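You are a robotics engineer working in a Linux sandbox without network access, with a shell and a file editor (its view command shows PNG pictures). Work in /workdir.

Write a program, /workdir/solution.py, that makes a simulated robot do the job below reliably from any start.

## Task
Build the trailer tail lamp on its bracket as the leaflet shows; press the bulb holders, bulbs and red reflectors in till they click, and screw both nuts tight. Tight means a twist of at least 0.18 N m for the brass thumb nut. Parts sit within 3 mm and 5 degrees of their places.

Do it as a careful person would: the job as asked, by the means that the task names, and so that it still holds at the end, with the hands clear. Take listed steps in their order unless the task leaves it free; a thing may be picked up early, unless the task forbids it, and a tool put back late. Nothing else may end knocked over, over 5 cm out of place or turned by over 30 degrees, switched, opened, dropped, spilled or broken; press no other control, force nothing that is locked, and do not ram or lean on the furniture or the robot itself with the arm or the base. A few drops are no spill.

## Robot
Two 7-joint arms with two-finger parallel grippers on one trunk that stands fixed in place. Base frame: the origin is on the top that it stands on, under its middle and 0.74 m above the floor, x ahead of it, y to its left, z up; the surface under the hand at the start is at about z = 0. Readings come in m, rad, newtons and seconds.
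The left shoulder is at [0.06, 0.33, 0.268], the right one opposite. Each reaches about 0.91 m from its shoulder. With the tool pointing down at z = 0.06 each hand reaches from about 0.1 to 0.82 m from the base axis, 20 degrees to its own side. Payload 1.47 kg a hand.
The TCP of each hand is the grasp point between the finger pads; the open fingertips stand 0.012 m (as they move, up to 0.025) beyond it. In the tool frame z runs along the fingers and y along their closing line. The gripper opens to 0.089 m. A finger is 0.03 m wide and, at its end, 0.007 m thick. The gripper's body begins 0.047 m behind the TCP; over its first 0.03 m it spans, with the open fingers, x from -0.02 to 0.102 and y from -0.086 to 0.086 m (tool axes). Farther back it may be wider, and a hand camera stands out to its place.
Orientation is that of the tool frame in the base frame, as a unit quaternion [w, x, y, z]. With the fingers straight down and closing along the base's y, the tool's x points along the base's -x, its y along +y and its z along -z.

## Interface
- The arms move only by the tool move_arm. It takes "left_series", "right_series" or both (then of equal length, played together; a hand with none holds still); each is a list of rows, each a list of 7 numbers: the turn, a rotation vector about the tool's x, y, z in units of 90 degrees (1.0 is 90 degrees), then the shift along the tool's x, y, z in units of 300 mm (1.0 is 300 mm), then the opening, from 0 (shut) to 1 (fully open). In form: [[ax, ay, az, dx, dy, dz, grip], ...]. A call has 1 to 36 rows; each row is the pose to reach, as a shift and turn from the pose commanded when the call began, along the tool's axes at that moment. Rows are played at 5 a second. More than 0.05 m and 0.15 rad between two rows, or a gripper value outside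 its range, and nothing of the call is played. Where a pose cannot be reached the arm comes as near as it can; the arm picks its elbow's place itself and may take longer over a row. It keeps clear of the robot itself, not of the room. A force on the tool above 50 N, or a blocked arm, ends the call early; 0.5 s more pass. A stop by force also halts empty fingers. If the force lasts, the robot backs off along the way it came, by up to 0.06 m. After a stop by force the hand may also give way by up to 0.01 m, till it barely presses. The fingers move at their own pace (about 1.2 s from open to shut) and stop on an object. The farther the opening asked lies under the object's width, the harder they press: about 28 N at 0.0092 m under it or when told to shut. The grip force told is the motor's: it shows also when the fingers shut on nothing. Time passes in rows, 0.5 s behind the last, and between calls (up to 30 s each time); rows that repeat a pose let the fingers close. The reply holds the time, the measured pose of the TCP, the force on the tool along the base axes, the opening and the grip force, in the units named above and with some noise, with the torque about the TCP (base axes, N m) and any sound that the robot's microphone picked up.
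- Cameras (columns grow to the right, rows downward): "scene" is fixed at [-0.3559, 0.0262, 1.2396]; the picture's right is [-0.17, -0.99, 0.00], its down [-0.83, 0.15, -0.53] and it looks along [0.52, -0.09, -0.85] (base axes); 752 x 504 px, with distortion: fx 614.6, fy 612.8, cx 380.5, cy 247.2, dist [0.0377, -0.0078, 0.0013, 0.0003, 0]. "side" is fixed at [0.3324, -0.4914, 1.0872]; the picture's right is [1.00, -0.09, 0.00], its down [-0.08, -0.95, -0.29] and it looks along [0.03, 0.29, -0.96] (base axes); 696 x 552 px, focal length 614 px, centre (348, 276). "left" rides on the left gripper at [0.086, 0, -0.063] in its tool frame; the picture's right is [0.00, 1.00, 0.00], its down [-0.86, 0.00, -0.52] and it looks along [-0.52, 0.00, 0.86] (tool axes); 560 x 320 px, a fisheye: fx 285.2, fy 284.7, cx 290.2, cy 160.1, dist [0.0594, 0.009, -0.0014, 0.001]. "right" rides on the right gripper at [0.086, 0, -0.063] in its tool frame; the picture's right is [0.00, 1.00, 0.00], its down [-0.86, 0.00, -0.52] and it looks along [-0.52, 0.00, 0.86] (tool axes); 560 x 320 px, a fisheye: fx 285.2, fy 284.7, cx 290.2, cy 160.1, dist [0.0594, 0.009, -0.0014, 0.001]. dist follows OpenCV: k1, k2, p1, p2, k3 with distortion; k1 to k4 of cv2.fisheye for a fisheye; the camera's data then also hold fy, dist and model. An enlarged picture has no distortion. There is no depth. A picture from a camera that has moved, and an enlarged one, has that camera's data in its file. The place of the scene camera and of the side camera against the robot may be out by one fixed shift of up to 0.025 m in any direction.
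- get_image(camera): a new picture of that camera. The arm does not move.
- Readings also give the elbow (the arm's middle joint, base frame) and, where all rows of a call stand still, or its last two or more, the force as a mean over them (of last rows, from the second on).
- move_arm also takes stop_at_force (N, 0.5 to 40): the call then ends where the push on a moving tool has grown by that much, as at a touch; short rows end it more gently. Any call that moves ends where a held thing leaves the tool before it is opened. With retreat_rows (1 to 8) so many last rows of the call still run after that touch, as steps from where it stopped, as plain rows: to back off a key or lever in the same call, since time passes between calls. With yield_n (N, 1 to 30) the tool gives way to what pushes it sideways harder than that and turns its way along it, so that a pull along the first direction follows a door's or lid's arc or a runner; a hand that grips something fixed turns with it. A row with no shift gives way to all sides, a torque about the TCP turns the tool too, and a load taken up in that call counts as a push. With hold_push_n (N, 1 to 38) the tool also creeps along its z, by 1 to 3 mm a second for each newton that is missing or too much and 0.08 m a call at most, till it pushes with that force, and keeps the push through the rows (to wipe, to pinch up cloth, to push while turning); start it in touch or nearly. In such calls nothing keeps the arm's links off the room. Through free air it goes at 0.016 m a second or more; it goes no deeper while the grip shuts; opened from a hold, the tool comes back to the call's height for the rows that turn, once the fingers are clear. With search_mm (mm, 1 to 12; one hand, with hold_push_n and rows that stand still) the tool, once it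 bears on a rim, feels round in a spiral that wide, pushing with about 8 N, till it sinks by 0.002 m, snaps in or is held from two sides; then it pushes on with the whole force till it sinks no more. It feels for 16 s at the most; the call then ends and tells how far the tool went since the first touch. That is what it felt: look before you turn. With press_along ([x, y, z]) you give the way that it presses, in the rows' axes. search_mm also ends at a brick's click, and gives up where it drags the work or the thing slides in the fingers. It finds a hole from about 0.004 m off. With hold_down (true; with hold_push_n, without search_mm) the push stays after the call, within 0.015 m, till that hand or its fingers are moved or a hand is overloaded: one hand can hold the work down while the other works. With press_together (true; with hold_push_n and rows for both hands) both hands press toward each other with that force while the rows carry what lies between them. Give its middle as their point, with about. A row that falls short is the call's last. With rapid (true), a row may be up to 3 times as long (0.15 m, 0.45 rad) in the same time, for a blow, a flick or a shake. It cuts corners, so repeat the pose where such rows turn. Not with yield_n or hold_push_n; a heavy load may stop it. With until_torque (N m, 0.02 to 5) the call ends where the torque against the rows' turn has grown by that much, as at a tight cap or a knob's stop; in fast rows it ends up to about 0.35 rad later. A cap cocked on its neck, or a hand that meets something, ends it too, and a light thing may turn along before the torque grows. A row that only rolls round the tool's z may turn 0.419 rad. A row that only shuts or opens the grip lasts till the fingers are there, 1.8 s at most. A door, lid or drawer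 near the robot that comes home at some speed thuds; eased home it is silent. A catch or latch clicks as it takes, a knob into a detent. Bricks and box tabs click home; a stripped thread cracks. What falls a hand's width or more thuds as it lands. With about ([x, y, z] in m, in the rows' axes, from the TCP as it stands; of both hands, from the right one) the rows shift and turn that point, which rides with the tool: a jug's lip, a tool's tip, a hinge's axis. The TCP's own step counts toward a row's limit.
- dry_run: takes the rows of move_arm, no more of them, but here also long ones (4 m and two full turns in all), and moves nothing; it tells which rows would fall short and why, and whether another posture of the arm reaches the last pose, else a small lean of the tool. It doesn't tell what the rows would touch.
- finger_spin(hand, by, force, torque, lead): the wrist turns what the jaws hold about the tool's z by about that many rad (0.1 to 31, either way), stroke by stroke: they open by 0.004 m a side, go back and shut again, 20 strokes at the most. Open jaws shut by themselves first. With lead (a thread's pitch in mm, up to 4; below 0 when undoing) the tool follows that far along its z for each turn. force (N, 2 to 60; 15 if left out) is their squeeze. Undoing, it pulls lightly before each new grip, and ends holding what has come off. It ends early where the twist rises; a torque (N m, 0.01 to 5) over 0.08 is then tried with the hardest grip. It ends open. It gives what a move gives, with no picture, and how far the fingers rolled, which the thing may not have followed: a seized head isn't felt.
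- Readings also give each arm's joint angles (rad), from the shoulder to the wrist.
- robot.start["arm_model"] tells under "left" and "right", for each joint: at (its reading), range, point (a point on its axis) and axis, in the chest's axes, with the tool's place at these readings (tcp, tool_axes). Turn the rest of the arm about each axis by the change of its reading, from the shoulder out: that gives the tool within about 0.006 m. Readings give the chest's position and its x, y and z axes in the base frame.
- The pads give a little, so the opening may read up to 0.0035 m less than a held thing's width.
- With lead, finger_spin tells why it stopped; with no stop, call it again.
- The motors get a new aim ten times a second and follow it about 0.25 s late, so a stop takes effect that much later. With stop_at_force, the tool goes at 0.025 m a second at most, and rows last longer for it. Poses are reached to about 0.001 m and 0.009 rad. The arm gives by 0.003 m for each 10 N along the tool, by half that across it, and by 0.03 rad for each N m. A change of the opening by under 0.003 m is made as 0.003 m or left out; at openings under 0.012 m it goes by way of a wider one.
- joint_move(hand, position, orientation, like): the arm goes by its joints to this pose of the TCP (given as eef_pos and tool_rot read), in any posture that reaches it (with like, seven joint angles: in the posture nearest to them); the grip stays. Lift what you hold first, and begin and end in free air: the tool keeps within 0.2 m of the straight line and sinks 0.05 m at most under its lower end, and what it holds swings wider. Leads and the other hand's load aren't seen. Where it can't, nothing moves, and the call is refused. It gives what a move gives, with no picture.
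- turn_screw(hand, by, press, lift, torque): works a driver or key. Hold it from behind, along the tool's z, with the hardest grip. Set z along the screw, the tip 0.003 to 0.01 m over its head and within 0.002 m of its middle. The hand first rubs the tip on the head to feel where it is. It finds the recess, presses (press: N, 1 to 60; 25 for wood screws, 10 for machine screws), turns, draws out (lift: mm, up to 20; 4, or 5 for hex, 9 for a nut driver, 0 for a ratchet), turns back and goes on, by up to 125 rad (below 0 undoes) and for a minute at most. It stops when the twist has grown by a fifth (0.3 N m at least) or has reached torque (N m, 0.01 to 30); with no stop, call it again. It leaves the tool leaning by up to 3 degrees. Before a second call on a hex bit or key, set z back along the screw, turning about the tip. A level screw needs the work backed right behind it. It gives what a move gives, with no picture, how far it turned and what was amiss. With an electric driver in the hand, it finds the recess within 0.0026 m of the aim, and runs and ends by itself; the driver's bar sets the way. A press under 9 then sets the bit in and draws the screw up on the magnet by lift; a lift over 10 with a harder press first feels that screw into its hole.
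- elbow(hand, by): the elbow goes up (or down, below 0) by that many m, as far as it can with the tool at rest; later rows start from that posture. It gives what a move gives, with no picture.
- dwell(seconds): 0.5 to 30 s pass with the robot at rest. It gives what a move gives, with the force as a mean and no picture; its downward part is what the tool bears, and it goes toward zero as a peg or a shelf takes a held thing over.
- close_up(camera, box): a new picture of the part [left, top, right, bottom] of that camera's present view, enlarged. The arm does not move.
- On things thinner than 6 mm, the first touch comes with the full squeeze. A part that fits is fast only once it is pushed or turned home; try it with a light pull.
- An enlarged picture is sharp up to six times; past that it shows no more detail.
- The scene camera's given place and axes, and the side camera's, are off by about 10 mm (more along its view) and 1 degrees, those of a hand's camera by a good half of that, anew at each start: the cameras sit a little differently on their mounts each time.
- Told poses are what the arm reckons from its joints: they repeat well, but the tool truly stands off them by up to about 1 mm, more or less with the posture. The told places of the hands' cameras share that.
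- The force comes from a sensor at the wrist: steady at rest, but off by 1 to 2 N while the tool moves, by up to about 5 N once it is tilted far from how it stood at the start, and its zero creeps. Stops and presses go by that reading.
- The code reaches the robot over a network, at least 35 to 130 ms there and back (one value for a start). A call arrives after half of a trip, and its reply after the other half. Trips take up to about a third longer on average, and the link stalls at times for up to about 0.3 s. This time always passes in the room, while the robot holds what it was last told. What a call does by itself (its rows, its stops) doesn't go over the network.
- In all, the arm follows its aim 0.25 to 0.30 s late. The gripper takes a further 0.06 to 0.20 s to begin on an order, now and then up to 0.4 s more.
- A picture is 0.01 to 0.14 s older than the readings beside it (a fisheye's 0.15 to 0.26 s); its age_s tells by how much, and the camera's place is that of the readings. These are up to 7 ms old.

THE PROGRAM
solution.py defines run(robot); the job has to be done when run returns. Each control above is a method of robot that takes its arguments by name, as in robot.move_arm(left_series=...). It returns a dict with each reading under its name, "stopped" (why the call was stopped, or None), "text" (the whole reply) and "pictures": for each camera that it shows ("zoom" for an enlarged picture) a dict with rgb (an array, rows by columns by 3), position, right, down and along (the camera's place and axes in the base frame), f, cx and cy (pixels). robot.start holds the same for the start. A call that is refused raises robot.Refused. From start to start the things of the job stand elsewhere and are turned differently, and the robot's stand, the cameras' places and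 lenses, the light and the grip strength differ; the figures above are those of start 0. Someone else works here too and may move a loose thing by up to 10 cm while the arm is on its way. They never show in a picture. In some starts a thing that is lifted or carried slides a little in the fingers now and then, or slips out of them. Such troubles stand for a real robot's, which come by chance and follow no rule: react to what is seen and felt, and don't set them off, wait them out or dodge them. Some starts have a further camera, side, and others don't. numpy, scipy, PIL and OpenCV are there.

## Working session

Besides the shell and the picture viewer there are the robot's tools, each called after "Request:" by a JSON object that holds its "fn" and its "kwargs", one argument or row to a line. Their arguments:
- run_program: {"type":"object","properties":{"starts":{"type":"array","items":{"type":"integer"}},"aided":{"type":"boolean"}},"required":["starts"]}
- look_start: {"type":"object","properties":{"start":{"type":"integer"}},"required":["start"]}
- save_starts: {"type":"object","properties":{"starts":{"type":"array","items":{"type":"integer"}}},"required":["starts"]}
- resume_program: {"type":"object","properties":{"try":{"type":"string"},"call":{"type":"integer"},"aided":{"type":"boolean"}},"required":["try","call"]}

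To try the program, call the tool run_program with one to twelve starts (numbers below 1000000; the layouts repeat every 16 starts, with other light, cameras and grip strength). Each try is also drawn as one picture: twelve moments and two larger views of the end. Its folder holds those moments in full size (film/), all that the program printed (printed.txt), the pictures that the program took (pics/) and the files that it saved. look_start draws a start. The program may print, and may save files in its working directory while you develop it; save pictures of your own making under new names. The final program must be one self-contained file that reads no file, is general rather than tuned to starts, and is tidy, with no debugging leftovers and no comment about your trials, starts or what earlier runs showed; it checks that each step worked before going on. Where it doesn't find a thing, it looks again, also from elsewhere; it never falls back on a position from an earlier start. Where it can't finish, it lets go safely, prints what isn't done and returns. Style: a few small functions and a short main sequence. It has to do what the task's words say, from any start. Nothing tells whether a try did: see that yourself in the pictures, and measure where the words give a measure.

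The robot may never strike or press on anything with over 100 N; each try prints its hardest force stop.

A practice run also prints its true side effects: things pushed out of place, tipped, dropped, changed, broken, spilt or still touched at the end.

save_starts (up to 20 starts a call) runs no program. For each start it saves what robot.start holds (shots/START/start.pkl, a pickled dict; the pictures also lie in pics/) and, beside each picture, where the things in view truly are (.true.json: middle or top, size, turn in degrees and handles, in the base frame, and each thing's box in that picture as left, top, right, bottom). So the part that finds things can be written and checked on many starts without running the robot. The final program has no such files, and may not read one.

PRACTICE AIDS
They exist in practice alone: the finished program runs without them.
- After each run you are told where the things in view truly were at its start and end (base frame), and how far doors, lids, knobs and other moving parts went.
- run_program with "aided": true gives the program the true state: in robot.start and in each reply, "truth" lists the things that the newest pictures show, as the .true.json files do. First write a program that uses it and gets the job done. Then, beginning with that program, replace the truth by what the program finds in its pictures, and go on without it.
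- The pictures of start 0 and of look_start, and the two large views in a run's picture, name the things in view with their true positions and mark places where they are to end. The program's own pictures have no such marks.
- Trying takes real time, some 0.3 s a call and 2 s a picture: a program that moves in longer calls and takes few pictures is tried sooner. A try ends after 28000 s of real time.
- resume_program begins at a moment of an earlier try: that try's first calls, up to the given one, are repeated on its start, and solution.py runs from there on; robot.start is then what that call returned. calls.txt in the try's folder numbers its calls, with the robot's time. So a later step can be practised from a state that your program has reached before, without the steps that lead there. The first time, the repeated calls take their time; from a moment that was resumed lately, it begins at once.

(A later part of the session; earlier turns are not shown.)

```bash
cd /workdir; ls -la src dev runs | head -120; wc -l src/*.py; cat src/10_geometry.py src/20_robot.py
```

```text
dev:
total 132
drwxr-xr-x 2 agent agent 4096 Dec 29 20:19 .
drwxr-xr-x 9 agent agent 4096 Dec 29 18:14 ..
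-rw-r--r-- 1 agent agent 4510 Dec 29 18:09 ba.py
-rw-r--r-- 1 agent agent 3084 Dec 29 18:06 base0.py
-rw-r--r-- 1 agent agent 2503 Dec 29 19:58 data.py
-rw-r--r-- 1 agent agent 2686 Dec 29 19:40 devtools.py
-rw-r--r-- 1 agent agent 1765 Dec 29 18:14 e1.py
-rw-r--r-- 1 agent agent 1822 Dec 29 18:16 e2.py
-rw-r--r-- 1 agent agent 1516 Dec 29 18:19 e3.py
-rw-r--r-- 1 agent agent 1448 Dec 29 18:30 e4.py
-rw-r--r-- 1 agent agent 2383 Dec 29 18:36 e5.py
-rw-r--r-- 1 agent agent 1455 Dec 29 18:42 e6.py
-rw-r--r-- 1 agent agent 2705 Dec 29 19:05 e7.py
-rw-r--r-- 1 agent agent 1212 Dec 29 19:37 e8.py
-rw-r--r-- 1 agent agent 1398 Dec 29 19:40 e9.py
-rw-r--r-- 1 agent agent 5441 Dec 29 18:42 exp_common.py
-rw-r--r-- 1 agent agent  200 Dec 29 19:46 lib.py
-rwxr-xr-x 1 agent agent   94 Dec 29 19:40 log.sh
-rwxr-xr-x 1 agent agent  178 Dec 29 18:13 mk.sh
-rw-r--r-- 1 agent agent 2102 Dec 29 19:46 mock.py
-rw-r--r-- 1 agent agent  520 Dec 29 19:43 sheet.py
-rw-r--r-- 1 agent agent 1100 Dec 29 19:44 t1.py
-rw-r--r-- 1 agent agent 1116 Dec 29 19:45 t2.py
-rw-r--r-- 1 agent agent  380 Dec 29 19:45 t3.py
-rw-r--r-- 1 agent agent 1410 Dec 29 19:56 t4.py
-rw-r--r-- 1 agent agent 1644 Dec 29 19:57 t5.py
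-rw-r--r-- 1 agent agent  515 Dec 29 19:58 t6.py
-rw-r--r-- 1 agent agent 1323 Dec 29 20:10 t7.py
-rw-r--r-- 1 agent agent 1338 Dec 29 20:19 t8.py
-rw-r--r-- 1 agent agent  459 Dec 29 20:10 t9.py
-rw-r--r-- 1 agent agent 2693 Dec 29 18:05 util.py

runs:
total 112
drwxr-xr-x 28 agent agent 4096 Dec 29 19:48 .
drwxr-xr-x  9 agent agent 4096 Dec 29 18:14 ..
drwxr-xr-x  4 agent agent 4096 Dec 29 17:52 002_start0
drwxr-xr-x  4 agent agent 4096 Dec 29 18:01 004_start24
drwxr-xr-x  4 agent agent 4096 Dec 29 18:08 005_start24
drwxr-xr-x  4 agent agent 4096 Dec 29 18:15 006_start24
drwxr-xr-x  4 agent agent 4096 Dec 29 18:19 007_start8
drwxr-xr-x  4 agent agent 4096 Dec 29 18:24 008_start8
drwxr-xr-x  4 agent agent 4096 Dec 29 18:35 009_start8
drwxr-xr-x  4 agent agent 4096 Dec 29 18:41 010_start8
drwxr-xr-x  4 agent agent 4096 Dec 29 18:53 011_start8
drwxr-xr-x  4 agent agent 4096 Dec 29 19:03 012_start8
drwxr-xr-x  4 agent agent 4096 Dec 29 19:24 013_start8
drwxr-xr-x  4 agent agent 4096 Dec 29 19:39 014_start8
drwxr-xr-x  4 agent agent 4096 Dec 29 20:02 015_start0
drwxr-xr-x  4 agent agent 4096 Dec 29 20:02 015_start1
drwxr-xr-x  4 agent agent 4096 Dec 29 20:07 016_start34
drwxr-xr-x  4 agent agent 4096 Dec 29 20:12 016_start35
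drwxr-xr-x  4 agent agent 4096 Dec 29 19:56 016_start36
drwxr-xr-x  4 agent agent 4096 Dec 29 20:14 016_start37
drwxr-xr-x  4 agent agent 4096 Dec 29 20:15 016_start38
drwxr-xr-x  4 agent agent 4096 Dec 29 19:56 016_start39
drwxr-xr-x  4 agent agent 4096 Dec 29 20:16 016_start41
drwxr-xr-x  4 agent agent 4096 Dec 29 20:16 016_start43
drwxr-xr-x  4 agent agent 4096 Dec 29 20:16 016_start44
drwxr-xr-x  4 agent agent 4096 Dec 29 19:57 016_start45
drwxr-xr-x  4 agent agent 4096 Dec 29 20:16 016_start46
drwxr-xr-x  4 agent agent 4096 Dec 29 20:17 016_start47

src:
total 64
drwxr-xr-x 2 agent agent 4096 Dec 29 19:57 .
drwxr-xr-x 9 agent agent 4096 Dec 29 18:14 ..
-rw-r--r-- 1 agent agent 5059 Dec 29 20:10 10_geometry.py
-rw-r--r-- 1 agent agent 5617 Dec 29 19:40 20_robot.py
-rw-r--r-- 1 agent agent 9680 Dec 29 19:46 30_motion.py
-rw-r--r-- 1 agent agent 7209 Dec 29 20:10 40_looking.py
-rw-r--r-- 1 agent agent 8413 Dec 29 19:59 50_shapes.py
-rw-r--r-- 1 agent agent 6882 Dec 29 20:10 60_seeing.py
  154 src/10_geometry.py
   98 src/20_robot.py
  190 src/30_motion.py
  120 src/40_looking.py
  181 src/50_shapes.py
  112 src/60_seeing.py
  855 total
import itertools
from dataclasses import dataclass, field
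from functools import cached_property

import cv2
import numpy as np
from scipy.optimize import least_squares
from scipy.sparse.csgraph import dijkstra
from scipy.spatial.transform import Rotation

UP = np.array([0.0, 0.0, 1.0])
FULL_OPEN = 0.089


class Trouble(Exception):
    """A step did not work out."""


class Slipped(Trouble):
    """The held part has left the fingers."""


# ---------------------------------------------------------------- geometry

def unit(v):
    return v / (np.linalg.norm(v, axis=-1, keepdims=True) + 1e-12)


def turn(vector):
    return Rotation.from_rotvec(vector).as_matrix()


def turn_vector(matrix):
    return Rotation.from_matrix(matrix).as_rotvec()


def heading(v):
    return np.arctan2(v[1], v[0])


def level(yaw):
    return np.stack([np.cos(yaw), np.sin(yaw), 0.0 * yaw], -1)


def around(count):
    return np.arange(count) * 2 * np.pi / count


def grid(xs, ys, step, z=0.0):
    x, y = np.meshgrid(np.arange(xs[0], xs[1] + 1e-9, step), np.arange(ys[0], ys[1] + 1e-9, step))
    return np.c_[x.ravel(), y.ravel(), np.full(x.size, z)]


@dataclass
class Pose:
    """A frame: its origin p and its axes as the columns of R."""
    p: np.ndarray
    R: np.ndarray = field(default_factory=lambda: np.eye(3))

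    def __matmul__(self, other):
        if isinstance(other, Pose):
            return Pose(self @ other.p, self.R @ other.R)
        return np.asarray(other) @ self.R.T + self.p

    def inverse(self):
        return Pose(-self.p @ self.R, self.R.T)

    def shifted(self, by):
        return Pose(self.p + by, self.R)

    def nudged(self, change):
        """Shifted by change[:3] and turned about its origin by change[3:], both in the parent's axes."""
        return Pose(self.p + change[:3], turn(change[3:]) @ self.R)

    @property
    def yaw(self):
        return heading(self.R[:, 0])


def upright(p, yaw=0.0):
    return Pose(np.array(p, float), turn(UP * yaw))


def downward(p, yaw, lean=0.0):
    """Tool pose with its camera toward yaw; a lean above 0 points the fingers that way too."""
    return Pose(np.array(p, float), turn(UP * yaw) @ np.diag([1.0, -1.0, -1.0]) @ turn([0.0, lean, 0.0]))


@dataclass
class Block:
    """An obstacle: a box of given half sizes, grown sideways by a radius."""
    pose: Pose
    half: tuple
    radius: float = 0.0

    def distance(self, points):
        d = np.abs((points - self.pose.p) @ self.pose.R) - self.half
        flat = np.maximum(d[..., :2], 0.0)
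        side = np.hypot(flat[..., 0], flat[..., 1]) + np.minimum(d[..., :2].max(-1), 0.0) - self.radius
        return np.hypot(np.maximum(side, 0.0), np.maximum(d[..., 2], 0.0)) + np.minimum(np.maximum(side, d[..., 2]), 0.0)

    @cached_property
    def faces(self):
        """Outward normals of planes that enclose the block, and how far they lie from its middle."""
        normals = np.r_[level(around(24 if self.radius else 4)), [UP, -UP]]
        return normals @ self.pose.R.T, np.abs(normals) @ self.half + 0.99 * self.radius * (normals[:, 2] == 0)

    def hides(self, eye, points, margin=0.0):
        """Which points lie behind the block, grown by a margin, as seen from the eye."""
        normals, limits = self.faces
        rate = normals @ (points - eye).T + 1e-12
        reach = (limits + margin - normals @ (eye - self.pose.p))[:, None] / rate
        return np.where(rate < 0, reach, 0.0).max(0) < np.where(rate > 0, reach, 1.0).min(0, initial=1.0)


def block(frame, xs, ys, zs, radius=0.0):
    span = np.array([xs, ys, zs], float)
    return Block(frame @ Pose(span.mean(1)), np.ptp(span, axis=1) / 2, radius)


def post(p, radius, height):
    return block(upright(p), (0, 0), (0, 0), (0, height), radius)


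def gap(balls, blocks):
    """Least distance from each set of balls (..., n, [x y z r]) to the blocks, 0.1 m at most."""
    least = np.full(balls.shape[:-2], 0.1)
    for b in blocks:
        near = np.abs(balls[..., :3] - b.pose.p).max(-1) - balls[..., 3] < np.linalg.norm(b.half) + b.radius + 0.1
        if near.any():
            d = np.full(near.shape, 0.1)
            d[near] = b.distance(balls[near][:, :3]) - balls[near][:, 3]
            least = np.minimum(least, d.min(-1))
    return least


def ball_gap(balls, others):
    """Least distance from each set of balls to another set (one for all, or one each)."""
    d = np.linalg.norm(balls[..., :, None, :3] - others[..., None, :, :3], axis=-1)
    return (d - balls[..., :, None, 3] - others[..., None, :, 3]).min((-1, -2))


def ball_row(a, b, radius, count):
    return [[*p, radius] for p in np.linspace(a, b, count)]


def balls_hide(balls, eye, points):
    """Which points lie behind any of the balls, as seen from the eye."""
    centres, sight = balls[:, :3] - eye, points - eye
    ranges = np.linalg.norm(centres, axis=1)
    behind = np.linalg.norm(sight, axis=1, keepdims=True) > ranges - balls[:, 3]
    return ((unit(sight) @ centres.T > np.sqrt(np.maximum(ranges ** 2 - balls[:, 3] ** 2, 0.0))) & behind).any(1)


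# ---------------------------------------------------------------- the robot's shape and kinematics

def tip_reach(opening):
    """How far the fingertips stand beyond the TCP."""
    return np.sqrt(0.055 ** 2 - (0.0355 - (FULL_OPEN - opening) / 2) ** 2) - 0.030


def hand_balls(opening):
    """The gripper, its camera and the wrist as balls in the tool frame."""
    tip, half, k = tip_reach(opening), opening / 2, opening / FULL_OPEN
    balls = [[0.088, 0, -0.075, 0.022], [0.055, 0, -0.11, 0.014], [-0.04, 0, -0.1, 0.024]]
    balls += ball_row([0, -0.028, -0.07], [0, 0.028, -0.07], 0.026, 3)
    balls += ball_row([0, -0.02, -0.11], [0, 0.02, -0.11], 0.034, 2)
    balls += ball_row([0, 0, -0.15], [0, 0, -0.255], 0.046, 4)
    for s in (-1, 1):
        balls += ball_row([-0.0115, s * (half + 0.0035), tip - 0.0035], [0.0115, s * (half + 0.0035), tip - 0.0035], 0.0038, 5)
        for back in (0.016, 0.028, 0.04):
            balls += ball_row([-0.009, s * (half + 0.0065), tip - back], [0.009, s * (half + 0.0065), tip - back], 0.0072, 3)
        balls += ball_row([0, s * (half + 0.011), tip - 0.046], [0, s * (0.048 + 0.03 * k), -0.036 - 0.031 * k], 0.011, 3)
    return np.array(balls)


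def robot_blocks():
    """The parts of the robot that stand still: the mast and the feet of the arms."""
    origin = upright([0, 0, 0])
    blocks = [post([0, 0, 0], 0.05, 0.085), block(origin, (-0.115, 0.075), (-0.035, 0.035), (0.085, 0.11)),
              block(Pose(np.array([0, 0, 0.11]), turn([0, -0.272, 0])), (0, 0), (0, 0), (0, 0.65), 0.02),
              block(origin, (-0.2, -0.06), (-0.09, 0.09), (0.74, 0.92))]
    for y in (-0.33, 0.33):
        blocks += [post([0.06, y, 0], 0.064, 0.012), post([0.06, y, 0], 0.047, 0.2),
                   block(upright([0.06, y, 0]), (-0.085, 0), (-0.025, 0.025), (0.015, 0.055))]
    return blocks


class Chain:
    """Kinematics of one arm, for many postures at once."""

    def __init__(self, model, chest):
        self.at, (self.low, self.high) = np.array(model["at"]), np.array(model["range"]).T
        self.points, self.axes = np.array(model["point"]) + chest, unit(np.array(model["axis"]))
        self.tool = Pose(np.array(model["tcp"]) + chest, Rotation.from_matrix(np.array(model["tool_axes"]).T).as_matrix())
        self.shoulder, self.sense = self.points[0], np.sign(self.axes[0, 2])
        shoulder, _, upper, elbow, wrist = self.points[:5]
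        fore = wrist + self.axes[4] * ((elbow - wrist) @ self.axes[4])
        self.links = [(0, ball_row(shoulder - 0.03 * self.axes[1], shoulder + 0.03 * self.axes[1], 0.062, 2)),
                      (1, ball_row(shoulder * 0.7 + upper * 0.3, upper * 0.8 + shoulder * 0.2, 0.062, 3)),
                      (2, [[*elbow, 0.08]]),
                      (3, ball_row(fore * 0.8 + wrist * 0.2, fore * 0.2 + wrist * 0.8, 0.056, 4)),
                      (4, [[*wrist, 0.058]])]

    def motions(self, q):
        """How each link has moved from the model's posture: turns (n, 7, 3, 3) and shifts (n, 7, 3)."""
        R, t, turns, shifts = np.eye(3), np.zeros(3), [], []
        for point, axis, angle in zip(self.points, self.axes, (q - self.at).T):
            step = turn(angle[:, None] * axis)
            t = t + (R @ (point - step @ point)[..., None])[..., 0]
            R = R @ step
            turns.append(R)
            shifts.append(t)
        return np.stack(turns, 1), np.stack(shifts, 1)

    def poses(self, q):
        turns, shifts = self.motions(q)
        return [Pose(t, R) @ self.tool for R, t in zip(turns[:, 6], shifts[:, 6])]

    def balls(self, q, carried):
        """The arm's balls, followed by those given in the tool frame, for each posture."""
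        R, t = self.motions(q)
        groups = self.links + [(6, np.c_[self.tool @ carried[:, :3], carried[:, 3]])]
        link = np.concatenate([[k] * len(b) for k, b in groups])
        rest = np.concatenate([b for _, b in groups])
        centres = np.einsum("nkij,kj->nki", R[:, link], rest[:, :3]) + t[:, link]
        return np.concatenate([centres, np.broadcast_to(rest[:, 3:], centres.shape[:2] + (1,))], -1)

    def solve(self, poses, q):
        """Postures for the tool poses, from the guesses q and with their third joint kept; and which are true."""
        p, R, q = np.array([a.p for a in poses]), np.array([a.R for a in poses]), np.array(q, float)
        for _ in range(30):
            turns, shifts = self.motions(q)
            tcp = turns[:, 6] @ self.tool.p + shifts[:, 6]
            miss = np.c_[p - tcp, 0.3 * turn_vector(R @ (turns[:, 6] @ self.tool.R).transpose(0, 2, 1))]
            axes = np.einsum("nkij,kj->nki", turns, self.axes)
            points = np.einsum("nkij,kj->nki", turns, self.points) + shifts
            J = np.concatenate([np.cross(axes, tcp[:, None] - points), 0.3 * axes], -1)
            J[:, 2] = 0.0
            step = (J @ np.linalg.solve(J.transpose(0, 2, 1) @ J + 1e-4 * np.eye(6), miss[..., None]))[..., 0]
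            q += step / np.maximum(1.0, np.abs(step).max(1, keepdims=True) / 0.5)
            q[:, 6] = (q[:, 6] + np.pi) % (2 * np.pi) - np.pi
            q[:, :6] = np.clip(q[:, :6], self.low[:6] + 0.06, self.high[:6] - 0.06)
        return q, (np.linalg.norm(miss, axis=1) < 5e-4) & (np.abs(q[:, 6]) < self.high[6] - 0.12)

    def guess(self, pose, swivel):
        """A rough elbow-up posture for a tool pose."""
        bearing = heading(pose.p - 0.2 * pose.R[:, 2] - self.shoulder)
        roll = (bearing - pose.yaw + np.pi) % (2 * np.pi) - np.pi
        return [self.sense * bearing - 0.7 * swivel, -0.1, swivel, 2.0, 0.0, 1.1, self.sense * roll]
```

```bash
cd /workdir; cat src/30_motion.py src/40_looking.py
```

```text
# ---------------------------------------------------------------- moving the arms

JOINT_WEIGHTS = np.array([1.0, 1.0, 1.0, 1.0, 0.7, 0.7, 0.35])
ON_THE_WAY = np.array([0.015, 0.004, 0.05])  # room kept from things, from the robot and from the table


class Cell:
    """The robot, its newest readings and what is known to stand around it."""

    def __init__(self, robot):
        self.robot, self.reading, self.random = robot, robot.start, np.random.default_rng(0)
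        self.own, self.fixed, self.parts, self.lamp = robot_blocks(), {}, [], None
        self.arms = [Arm(self, "left"), Arm(self, "right")]

    def call(self, control, **arguments):
        reply = getattr(self.robot, control)(**arguments)
        if "left_eef_pos" in reply:
            self.reading = reply
        return reply

    def obstacles(self, but=()):
        loose = [part.blocks() for part in self.parts if part not in but and part.in_hand is None]
        return [b for blocks in [*self.fixed.values(), *loose] for b in blocks]


class Arm:
    """One arm. Once it has a rest posture, it waits there whenever the other arm works."""

    def __init__(self, cell, name):
        self.cell, self.name, start = cell, name, cell.robot.start
        self.chain = Chain(start["arm_model"][name], np.array(start["chest position"]))
        self.camera_error = Pose(np.zeros(3))
        self.asked, self.load, self.rest, self.resting, self.aim = FULL_OPEN, None, None, False, self.pose

    def read(self, what):
        return np.array(self.cell.reading[f"{self.name}_{what}"])

    @property
    def other(self):
        return self.cell.arms[self.name == "left"]

    @property
    def pose(self):
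        return Pose(self.read("eef_pos"), Rotation.from_quat(np.roll(self.read("tool_rot"), -1)).as_matrix())

    @property
    def opening(self):
        return float(np.clip(self.read("gripper_width"), 0.0, FULL_OPEN))

    @property
    def joints(self):
        return self.read("joint angles")

    def carried(self):
        """The balls of the hand and of what it holds, in the tool frame."""
        hand = hand_balls(self.opening)
        return hand if self.load is None else np.r_[hand, self.load.shape.balls(self.load.in_hand)]

    def clearance(self, q, carried, but=()):
        """For each posture, the room that is left to the things around, to the robot itself and to the table."""
        tcp = len(self.chain.balls(q[:1], carried)[0])
        balls = self.chain.balls(q, np.r_[carried, np.zeros((1, 4))])
        balls, tcp = balls[:, :tcp], balls[:, tcp, :2]
        waiting = self.other.joints if self.other.rest is None else self.other.rest
        other = self.other.chain.balls(waiting[None], hand_balls(FULL_OPEN))[0]
        big = balls[0, :, 3] > 0.02
        robot = [gap(balls[:, 2:], self.cell.own), ball_gap(balls[:, big], other[other[:, 3] > 0.02]) - 0.048,
                 ball_gap(balls[:, 10:][:, big[10:]], balls[:, :4]) + 0.01]
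        robot += [np.linalg.norm(tcp - arm.chain.shoulder[:2], axis=1) - 0.102 for arm in self.cell.arms]
        return np.c_[gap(balls, self.cell.obstacles(but)), np.min(robot, 0), (balls[..., 2] - balls[..., 3]).min(1)]

    def postures(self, poses, swivels=(0.0, 0.7, -0.7)):
        """The postures that reach the poses, and the number of the pose that each belongs to."""
        pairs = list(itertools.product(range(len(poses)), swivels))
        q, true = self.chain.solve([poses[k] for k, _ in pairs], [self.chain.guess(poses[k], s) for k, s in pairs])
        return q[true], np.array([k for k, _ in pairs], int)[true]

    def effort(self, q):
        """How far the postures are from the present one, and how awkward they are."""
        return 0.1 * np.linalg.norm((q - self.joints) * JOINT_WEIGHTS, axis=1) + 0.2 * np.abs(q[:, 2]) + 0.05 * q[:, 4] ** 2

    def waypoints(self, ends):
        """Clear postures to pass through between two ends: above and near them, and scattered over the table."""
        random, foot = self.cell.random, self.chain.shoulder * [1, 1, 0]
        raised = [(pose.shifted(UP * z), q) for pose, q in zip(self.chain.poses(ends), ends) for z in (0.04, 0.08, 0.15, 0.25)]
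        spots = [downward(foot + level(a) * r + UP * (0.11 + 0.4 * z ** 2), a + roll)
                 for a, r, z, roll in random.uniform([-2.6, 0.22, 0.0, -2.6], [2.6, 0.6, 1.0, 2.6], (120, 4))]
        q = np.r_[self.chain.solve(*zip(*raised))[0], self.postures(spots, (0.0,))[0],
                  np.repeat(ends, 40, 0) + random.normal(0, 0.2, (80, 7)) + [0, -0.1, 0, 0, 0, 0.1, 0]]
        q = q[((q > self.chain.low + 0.05) & (q < self.chain.high - 0.05)).all(1)]
        return q[(self.clearance(q, self.carried()) > ON_THE_WAY + 0.005).all(1)]

    def route(self, goal, direct=True):
        """Postures that lead to the goal with nothing in between, or None. A load is kept low."""
        carried, nodes = self.carried(), np.array([self.joints, goal])
        ends = self.clearance(nodes, carried)

        def free(a, b):
            steps = np.linspace(nodes[a], nodes[b], 3 + int(np.abs(nodes[a] - nodes[b]) @ JOINT_WEIGHTS / 0.06))
            need = np.min([ON_THE_WAY] + [np.minimum(0.8 * ends[k], ends[k]) - 0.002 for k in (a, b) if k < 2], 0)
            return (self.clearance(steps, carried) > need).all()

        if direct and free(0, 1):
            return [goal]
        nodes = np.r_[nodes, self.waypoints(nodes)]
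        height = np.array([pose.p[2] for pose in self.chain.poses(nodes)]) * (4.0 if self.load else 0.0)
        cost = (np.linalg.norm((nodes[:, None] - nodes) * JOINT_WEIGHTS, axis=2) + 0.3) * (1 + height[:, None] + height)
        cost[0, 1], checked = 0.0, set()
        for _ in range(250):
            before, way = dijkstra(cost, indices=0, return_predecessors=True)[1], [1]
            while way[0] > 0:
                way.insert(0, before[way[0]])
            if way[0] < 0:
                break
            for a, b in zip(way, way[1:]):
                if (a, b) not in checked and not free(a, b):
                    cost[a, b] = cost[b, a] = 0.0
                    break
                checked.add((a, b))
            else:
                return list(nodes[way[1:]])
        return None

    def swing(self, goal):
        """Go by the joints to a posture, in legs on which the tool runs nearly straight."""
        path = np.array([pose.p for pose in self.chain.poses(np.linspace(self.joints, goal, 9))])
        if np.abs(path - np.linspace(path[0], path[-1], 9)).max() > 0.09 or path[:, 2].min() < path[[0, -1], 2].min() - 0.025:
            self.swing((self.joints + goal) / 2)
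            return self.swing(goal)
        pose = self.chain.poses(goal[None])[0]
        reply = self.cell.call("joint_move", hand=self.name, position=pose.p.tolist(), like=goal.tolist(),
                               orientation=np.roll(Rotation.from_matrix(pose.R).as_quat(), 1).tolist())
        self.resting = False
        if self.heed(reply, pose)["stopped"]:
            raise Trouble(f"the {self.name} arm was stopped on its way")

    def travel(self, goal, tries=2):
        """Go to a posture round whatever is in the way; False where there is no way."""
        if self.other.rest is not None and not self.other.resting:
            self.other.park()
        for attempt in range(tries):
            way = self.route(goal, direct=attempt == 0)
            try:
                for node in way or []:
                    self.swing(node)
            except self.cell.robot.Refused:
                continue
            if way:
                return True
        return False

    def park(self):
        if not self.travel(self.rest, tries=5):
            raise Trouble(f"the {self.name} arm finds no way out of the other's way")
        self.resting = True

    def choose_rest(self):
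        """Settle on a raised posture to wait in, turned away from the other arm as far as there is room."""
        outward = np.sign(self.chain.shoulder[1]) * self.chain.sense
        q = np.array([[outward * a, -0.5, 0.0, 1.3, 0.0, 1.7, 0.0] for a in np.arange(-0.5, 0.6, 0.1)])
        free = np.logical_and.accumulate(self.clearance(q, self.carried())[:, 0] > 0.04)
        self.rest = q[max(free.sum() - 1, 0)]
        self.park()

    def heed(self, reply, goal):
        """Keep track of where the arm was sent, and notice when its load is gone."""
        self.aim = self.pose if reply["stopped"] or goal is None else goal
        if self.load and (self.opening < self.load.kind.width / 2 or "left the tool" in (reply["stopped"] or "")):
            raise Slipped(f"the {self.load} slipped out of the fingers")
        return reply

    def rows(self, goal, step):
        shift, spin = (goal.p - self.aim.p) @ self.aim.R, turn_vector(self.aim.R.T @ goal.R)
        count = int(min(32, max(np.linalg.norm(shift) / step, np.linalg.norm(spin) / 0.12))) + 1
        return [[*(spin * k / (np.pi / 2)), *(shift * k / 0.3), self.asked / FULL_OPEN] for k in np.arange(1, count + 1) / count]

    def move(self, goal, step=0.03, linger=0, **options):
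        """Go straight to a pose, in rows of about the given length."""
        rows = self.rows(goal, step)
        reply = self.cell.call("move_arm", **{self.name + "_series": np.array(rows + rows[-1:] * linger).tolist()}, **options)
        return self.heed(reply, None if "hold_push_n" in options else goal)

    def can_move(self, goal):
        return "short" not in self.cell.call("dry_run", **{self.name + "_series": np.array(self.rows(goal, 0.02)).tolist()})["text"]

    def set_fingers(self, opening):
        self.asked = float(np.clip(opening, 0.0, FULL_OPEN))
        return self.move(self.aim, linger=1)


# ---------------------------------------------------------------- taking pictures

COLOURS = {  # ranges of hue, of saturation, of brightness against the table's and against that nearby
    "red": ((-20, 14), (0.38, 2)), "orange": ((18, 41), (0.5, 2)), "brass": ((39, 62), (0.3, 2)), "blue": ((195, 235), (0.22, 2)),
    "wood": ((22, 46), (0.22, 0.66)), "plain": (None, (-1, 0.35)), "dark": (None, (-1, 0.35), (-1, 0.82)),
    "pale": (None, (-1, 0.25), (0.88, 9)), "white": (None, (-1, 0.28), (0.9, 9), (1.06, 9))}
CAMERA = Pose(np.array([0.086, 0.0, -0.063]), turn([0.0, -0.543, 0.0]) @ turn([0.0, 0.0, np.pi / 2]))


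class View:
    """An enlarged picture from a hand's camera, round a point and some angle to each side of it."""

    def __init__(self, arm, point, angle):
        cell, lens = arm.cell, arm.cell.robot.start["pictures"][arm.name]
        x, y, z = (arm.pose @ CAMERA).inverse() @ point
        off = np.arctan2(np.hypot(x, y), z)
        middle = [lens["cx"], lens["cy"]] + lens["f"] * off * (1 + lens["dist"][0] * off ** 2) * unit(np.array([x, y]))
        size, half = np.array(lens["rgb"].shape[1::-1]), lens["f"] * angle * np.array([1.0, 0.6])
        middle = np.clip(middle, half, size - half)
        cell.call("dwell", seconds=0.5)
        picture = cell.call("close_up", camera=arm.name, box=np.r_[middle - half, middle + half].astype(int).tolist())["pictures"]["zoom"]
        self.arm, self.point, self.rgb, self.f = arm, point, np.asarray(picture["rgb"], np.float32), picture["f"]
        self.centre = np.array([picture["cx"], picture["cy"]]) - 0.5
        axes = np.array([picture["right"], picture["down"], picture["along"]]).T
        self.told, self.tool = Pose(np.array(picture["position"]), Rotation.from_matrix(axes).as_matrix()), arm.pose
        self.balls = np.concatenate([a.chain.balls(a.joints[None], hand_balls(a.opening)[a is arm:])[0] for a in cell.arms])
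        self.develop()

    def develop(self):
        """Take out the colour cast, and work out the slopes in units of the picture's grain."""
        smooth = cv2.GaussianBlur(self.rgb, (0, 0), 0.9)
        some = smooth[::4, ::4].reshape(-1, 3)
        grey = some[(np.ptp(some, axis=1) < 0.22 * some.max(1)) & (some.max(1) > 70)]
        smooth = smooth / np.median(grey if len(grey) > 100 else some + 1, 0)
        hue, saturation, brightness = cv2.split(cv2.cvtColor(smooth, cv2.COLOR_RGB2HSV))
        self.scale = self.f / np.linalg.norm(self.point - self.camera.p)
        coarse = cv2.resize(np.uint8(np.clip(brightness * 100, 1, 255)), None, None, *[min(1.0, 200 / self.scale)] * 2, cv2.INTER_AREA)
        nearby = cv2.resize(np.float32(cv2.medianBlur(coarse, 17)), hue.shape[::-1]) / 100
        self.tones, self.maps = [(hue + 60) % 360 - 60, saturation, brightness, brightness / nearby], {}
        slopes = np.gradient(smooth, axis=(1, 0))
        grain = 0.004 + 2.5 * np.median(np.linalg.norm(slopes[0][::3, ::3], axis=2))
        self.slopes = [slope / np.float32(grain) for slope in slopes]

    def colour(self, name):
        """For each pixel, how far it is of a colour (0 to 1). A mirror has none, but is "busy" with edges."""
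        if name == "busy" and name not in self.maps:
            edgy = np.float32(np.abs(self.grain(1.0)) > 0.4)
            self.maps[name] = np.clip(4 * cv2.GaussianBlur(edgy, (0, 0), 0.005 * self.scale), 0, 1) * self.colour("plain")
        if name not in self.maps:
            within = [np.minimum(tone - span[0], span[1] - tone) / soft
                      for tone, span, soft in zip(self.tones, COLOURS[name], (6, 0.12, 0.15, 0.1)) if span]
            self.maps[name] = np.clip(0.5 + np.min(within, 0), 0, 1)
        return self.maps[name]

    def grain(self, blur):
        """For each pixel, the doubled direction across the edges near it, as a complex number of size 0 to 1."""
        if blur not in self.maps:
            gx, gy = self.slopes
            xx, yy, xy = (cv2.GaussianBlur(np.einsum("ijk,ijk->ij", a, b), (0, 0), blur) for a, b in ((gx, gx), (gy, gy), (gx, gy)))
            self.maps[blur] = np.pad(((xx - yy + 2j * xy) / (xx + yy + 1.0))[1:-1, 1:-1], 1)
        return self.maps[blur]

    @property
    def camera(self):
        return self.told @ self.arm.camera_error

    def pixels(self, points):
        local = self.camera.inverse() @ points
        return local[..., :2] / np.maximum(local[..., 2:], 1e-3) * self.f + self.centre

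    def look_up(self, image, points, offsets=np.zeros((1, 3))):
        """The values of an image at each point plus each offset."""
        camera = self.camera
        x, y, z = np.float32(camera.inverse() @ points).T[:, :, None] + np.float32(offsets @ camera.R).T[:, None]
        scale, (cx, cy) = np.float32(self.f) / np.maximum(z, 1e-3), np.float32(self.centre + 0.5)
        height, width = image.shape
        return image.take(np.int32(np.clip(y * scale + cy, 0, height - 1)) * width + np.int32(np.clip(x * scale + cx, 0, width - 1)))

    def rays(self, pixels):
        return np.c_[(pixels - self.centre) / self.f, np.ones(len(pixels))] @ self.camera.R.T

    def sees(self, points, blocks=(), margin=0.0):
        """Which points are in the picture and hidden neither by the robot nor by the blocks."""
        pixels, eye = self.pixels(points), self.camera.p
        seen = ((pixels > 2) & (pixels < np.array(self.rgb.shape[1::-1]) - 3)).all(1)
        seen[seen] = ~balls_hide(self.balls + [0, 0, 0, margin / 3], eye, points[seen])
        for b in [*self.arm.cell.own, *blocks]:
            seen[seen] = ~b.hides(eye, points[seen], margin)
        return seen


def viewpoints(arm, point, distance, slant, yaws):
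    """Clear postures from which the arm's camera sees a point, each with a cost."""
    sight = CAMERA.R @ unit(np.array([0.0, -0.12, 1.0]))
    tools = [downward([0, 0, 0], yaw, lean) for yaw in yaws for lean in (-0.35, 0.0, 0.3, 0.6, 0.9, 1.2)]
    tools = [t.shifted(point - t @ (CAMERA.p + sight * distance)) for t in tools]
    q, k = arm.postures(tools)
    if not len(q):
        return []
    carried, blocks = arm.carried(), arm.cell.own + arm.cell.obstacles()
    clear = (arm.clearance(q, carried) > ON_THE_WAY + [0.01, 0.01, 0.01]).all(1)
    found = []
    for posture, tool, balls in zip(q[clear], np.array(tools)[k[clear]], arm.chain.balls(q, carried[1:])[clear]):
        eye, spots = tool @ CAMERA.p, point + np.r_[level(around(4)) * 0.02, [UP * 0]] + UP * 0.045
        hidden = np.any([balls_hide(balls, eye, spots)] + [b.hides(eye, spots) for b in blocks], 0).mean()
        cost = 3 * hidden + 2 * abs(np.arccos(unit(eye - point)[2]) - slant) + arm.effort(posture[None])[0] + 0.7 * arm.resting
        found.append((cost, arm, posture))
    return found


def look_at(arms, point, distance, angle, slant=0.3, yaws=around(12), whim=0.0):
    """Take a picture of a point from some distance; with a whim, from a less obvious side."""
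    found = [f for arm in arms for f in viewpoints(arm, point, distance, slant, yaws)]
    found.sort(key=lambda f: f[0] + whim * f[1].cell.random.random())
    for _, arm, posture in found[:4]:
        if arm.travel(posture, tries=1):
            return View(arm, point, angle)
    return None
```

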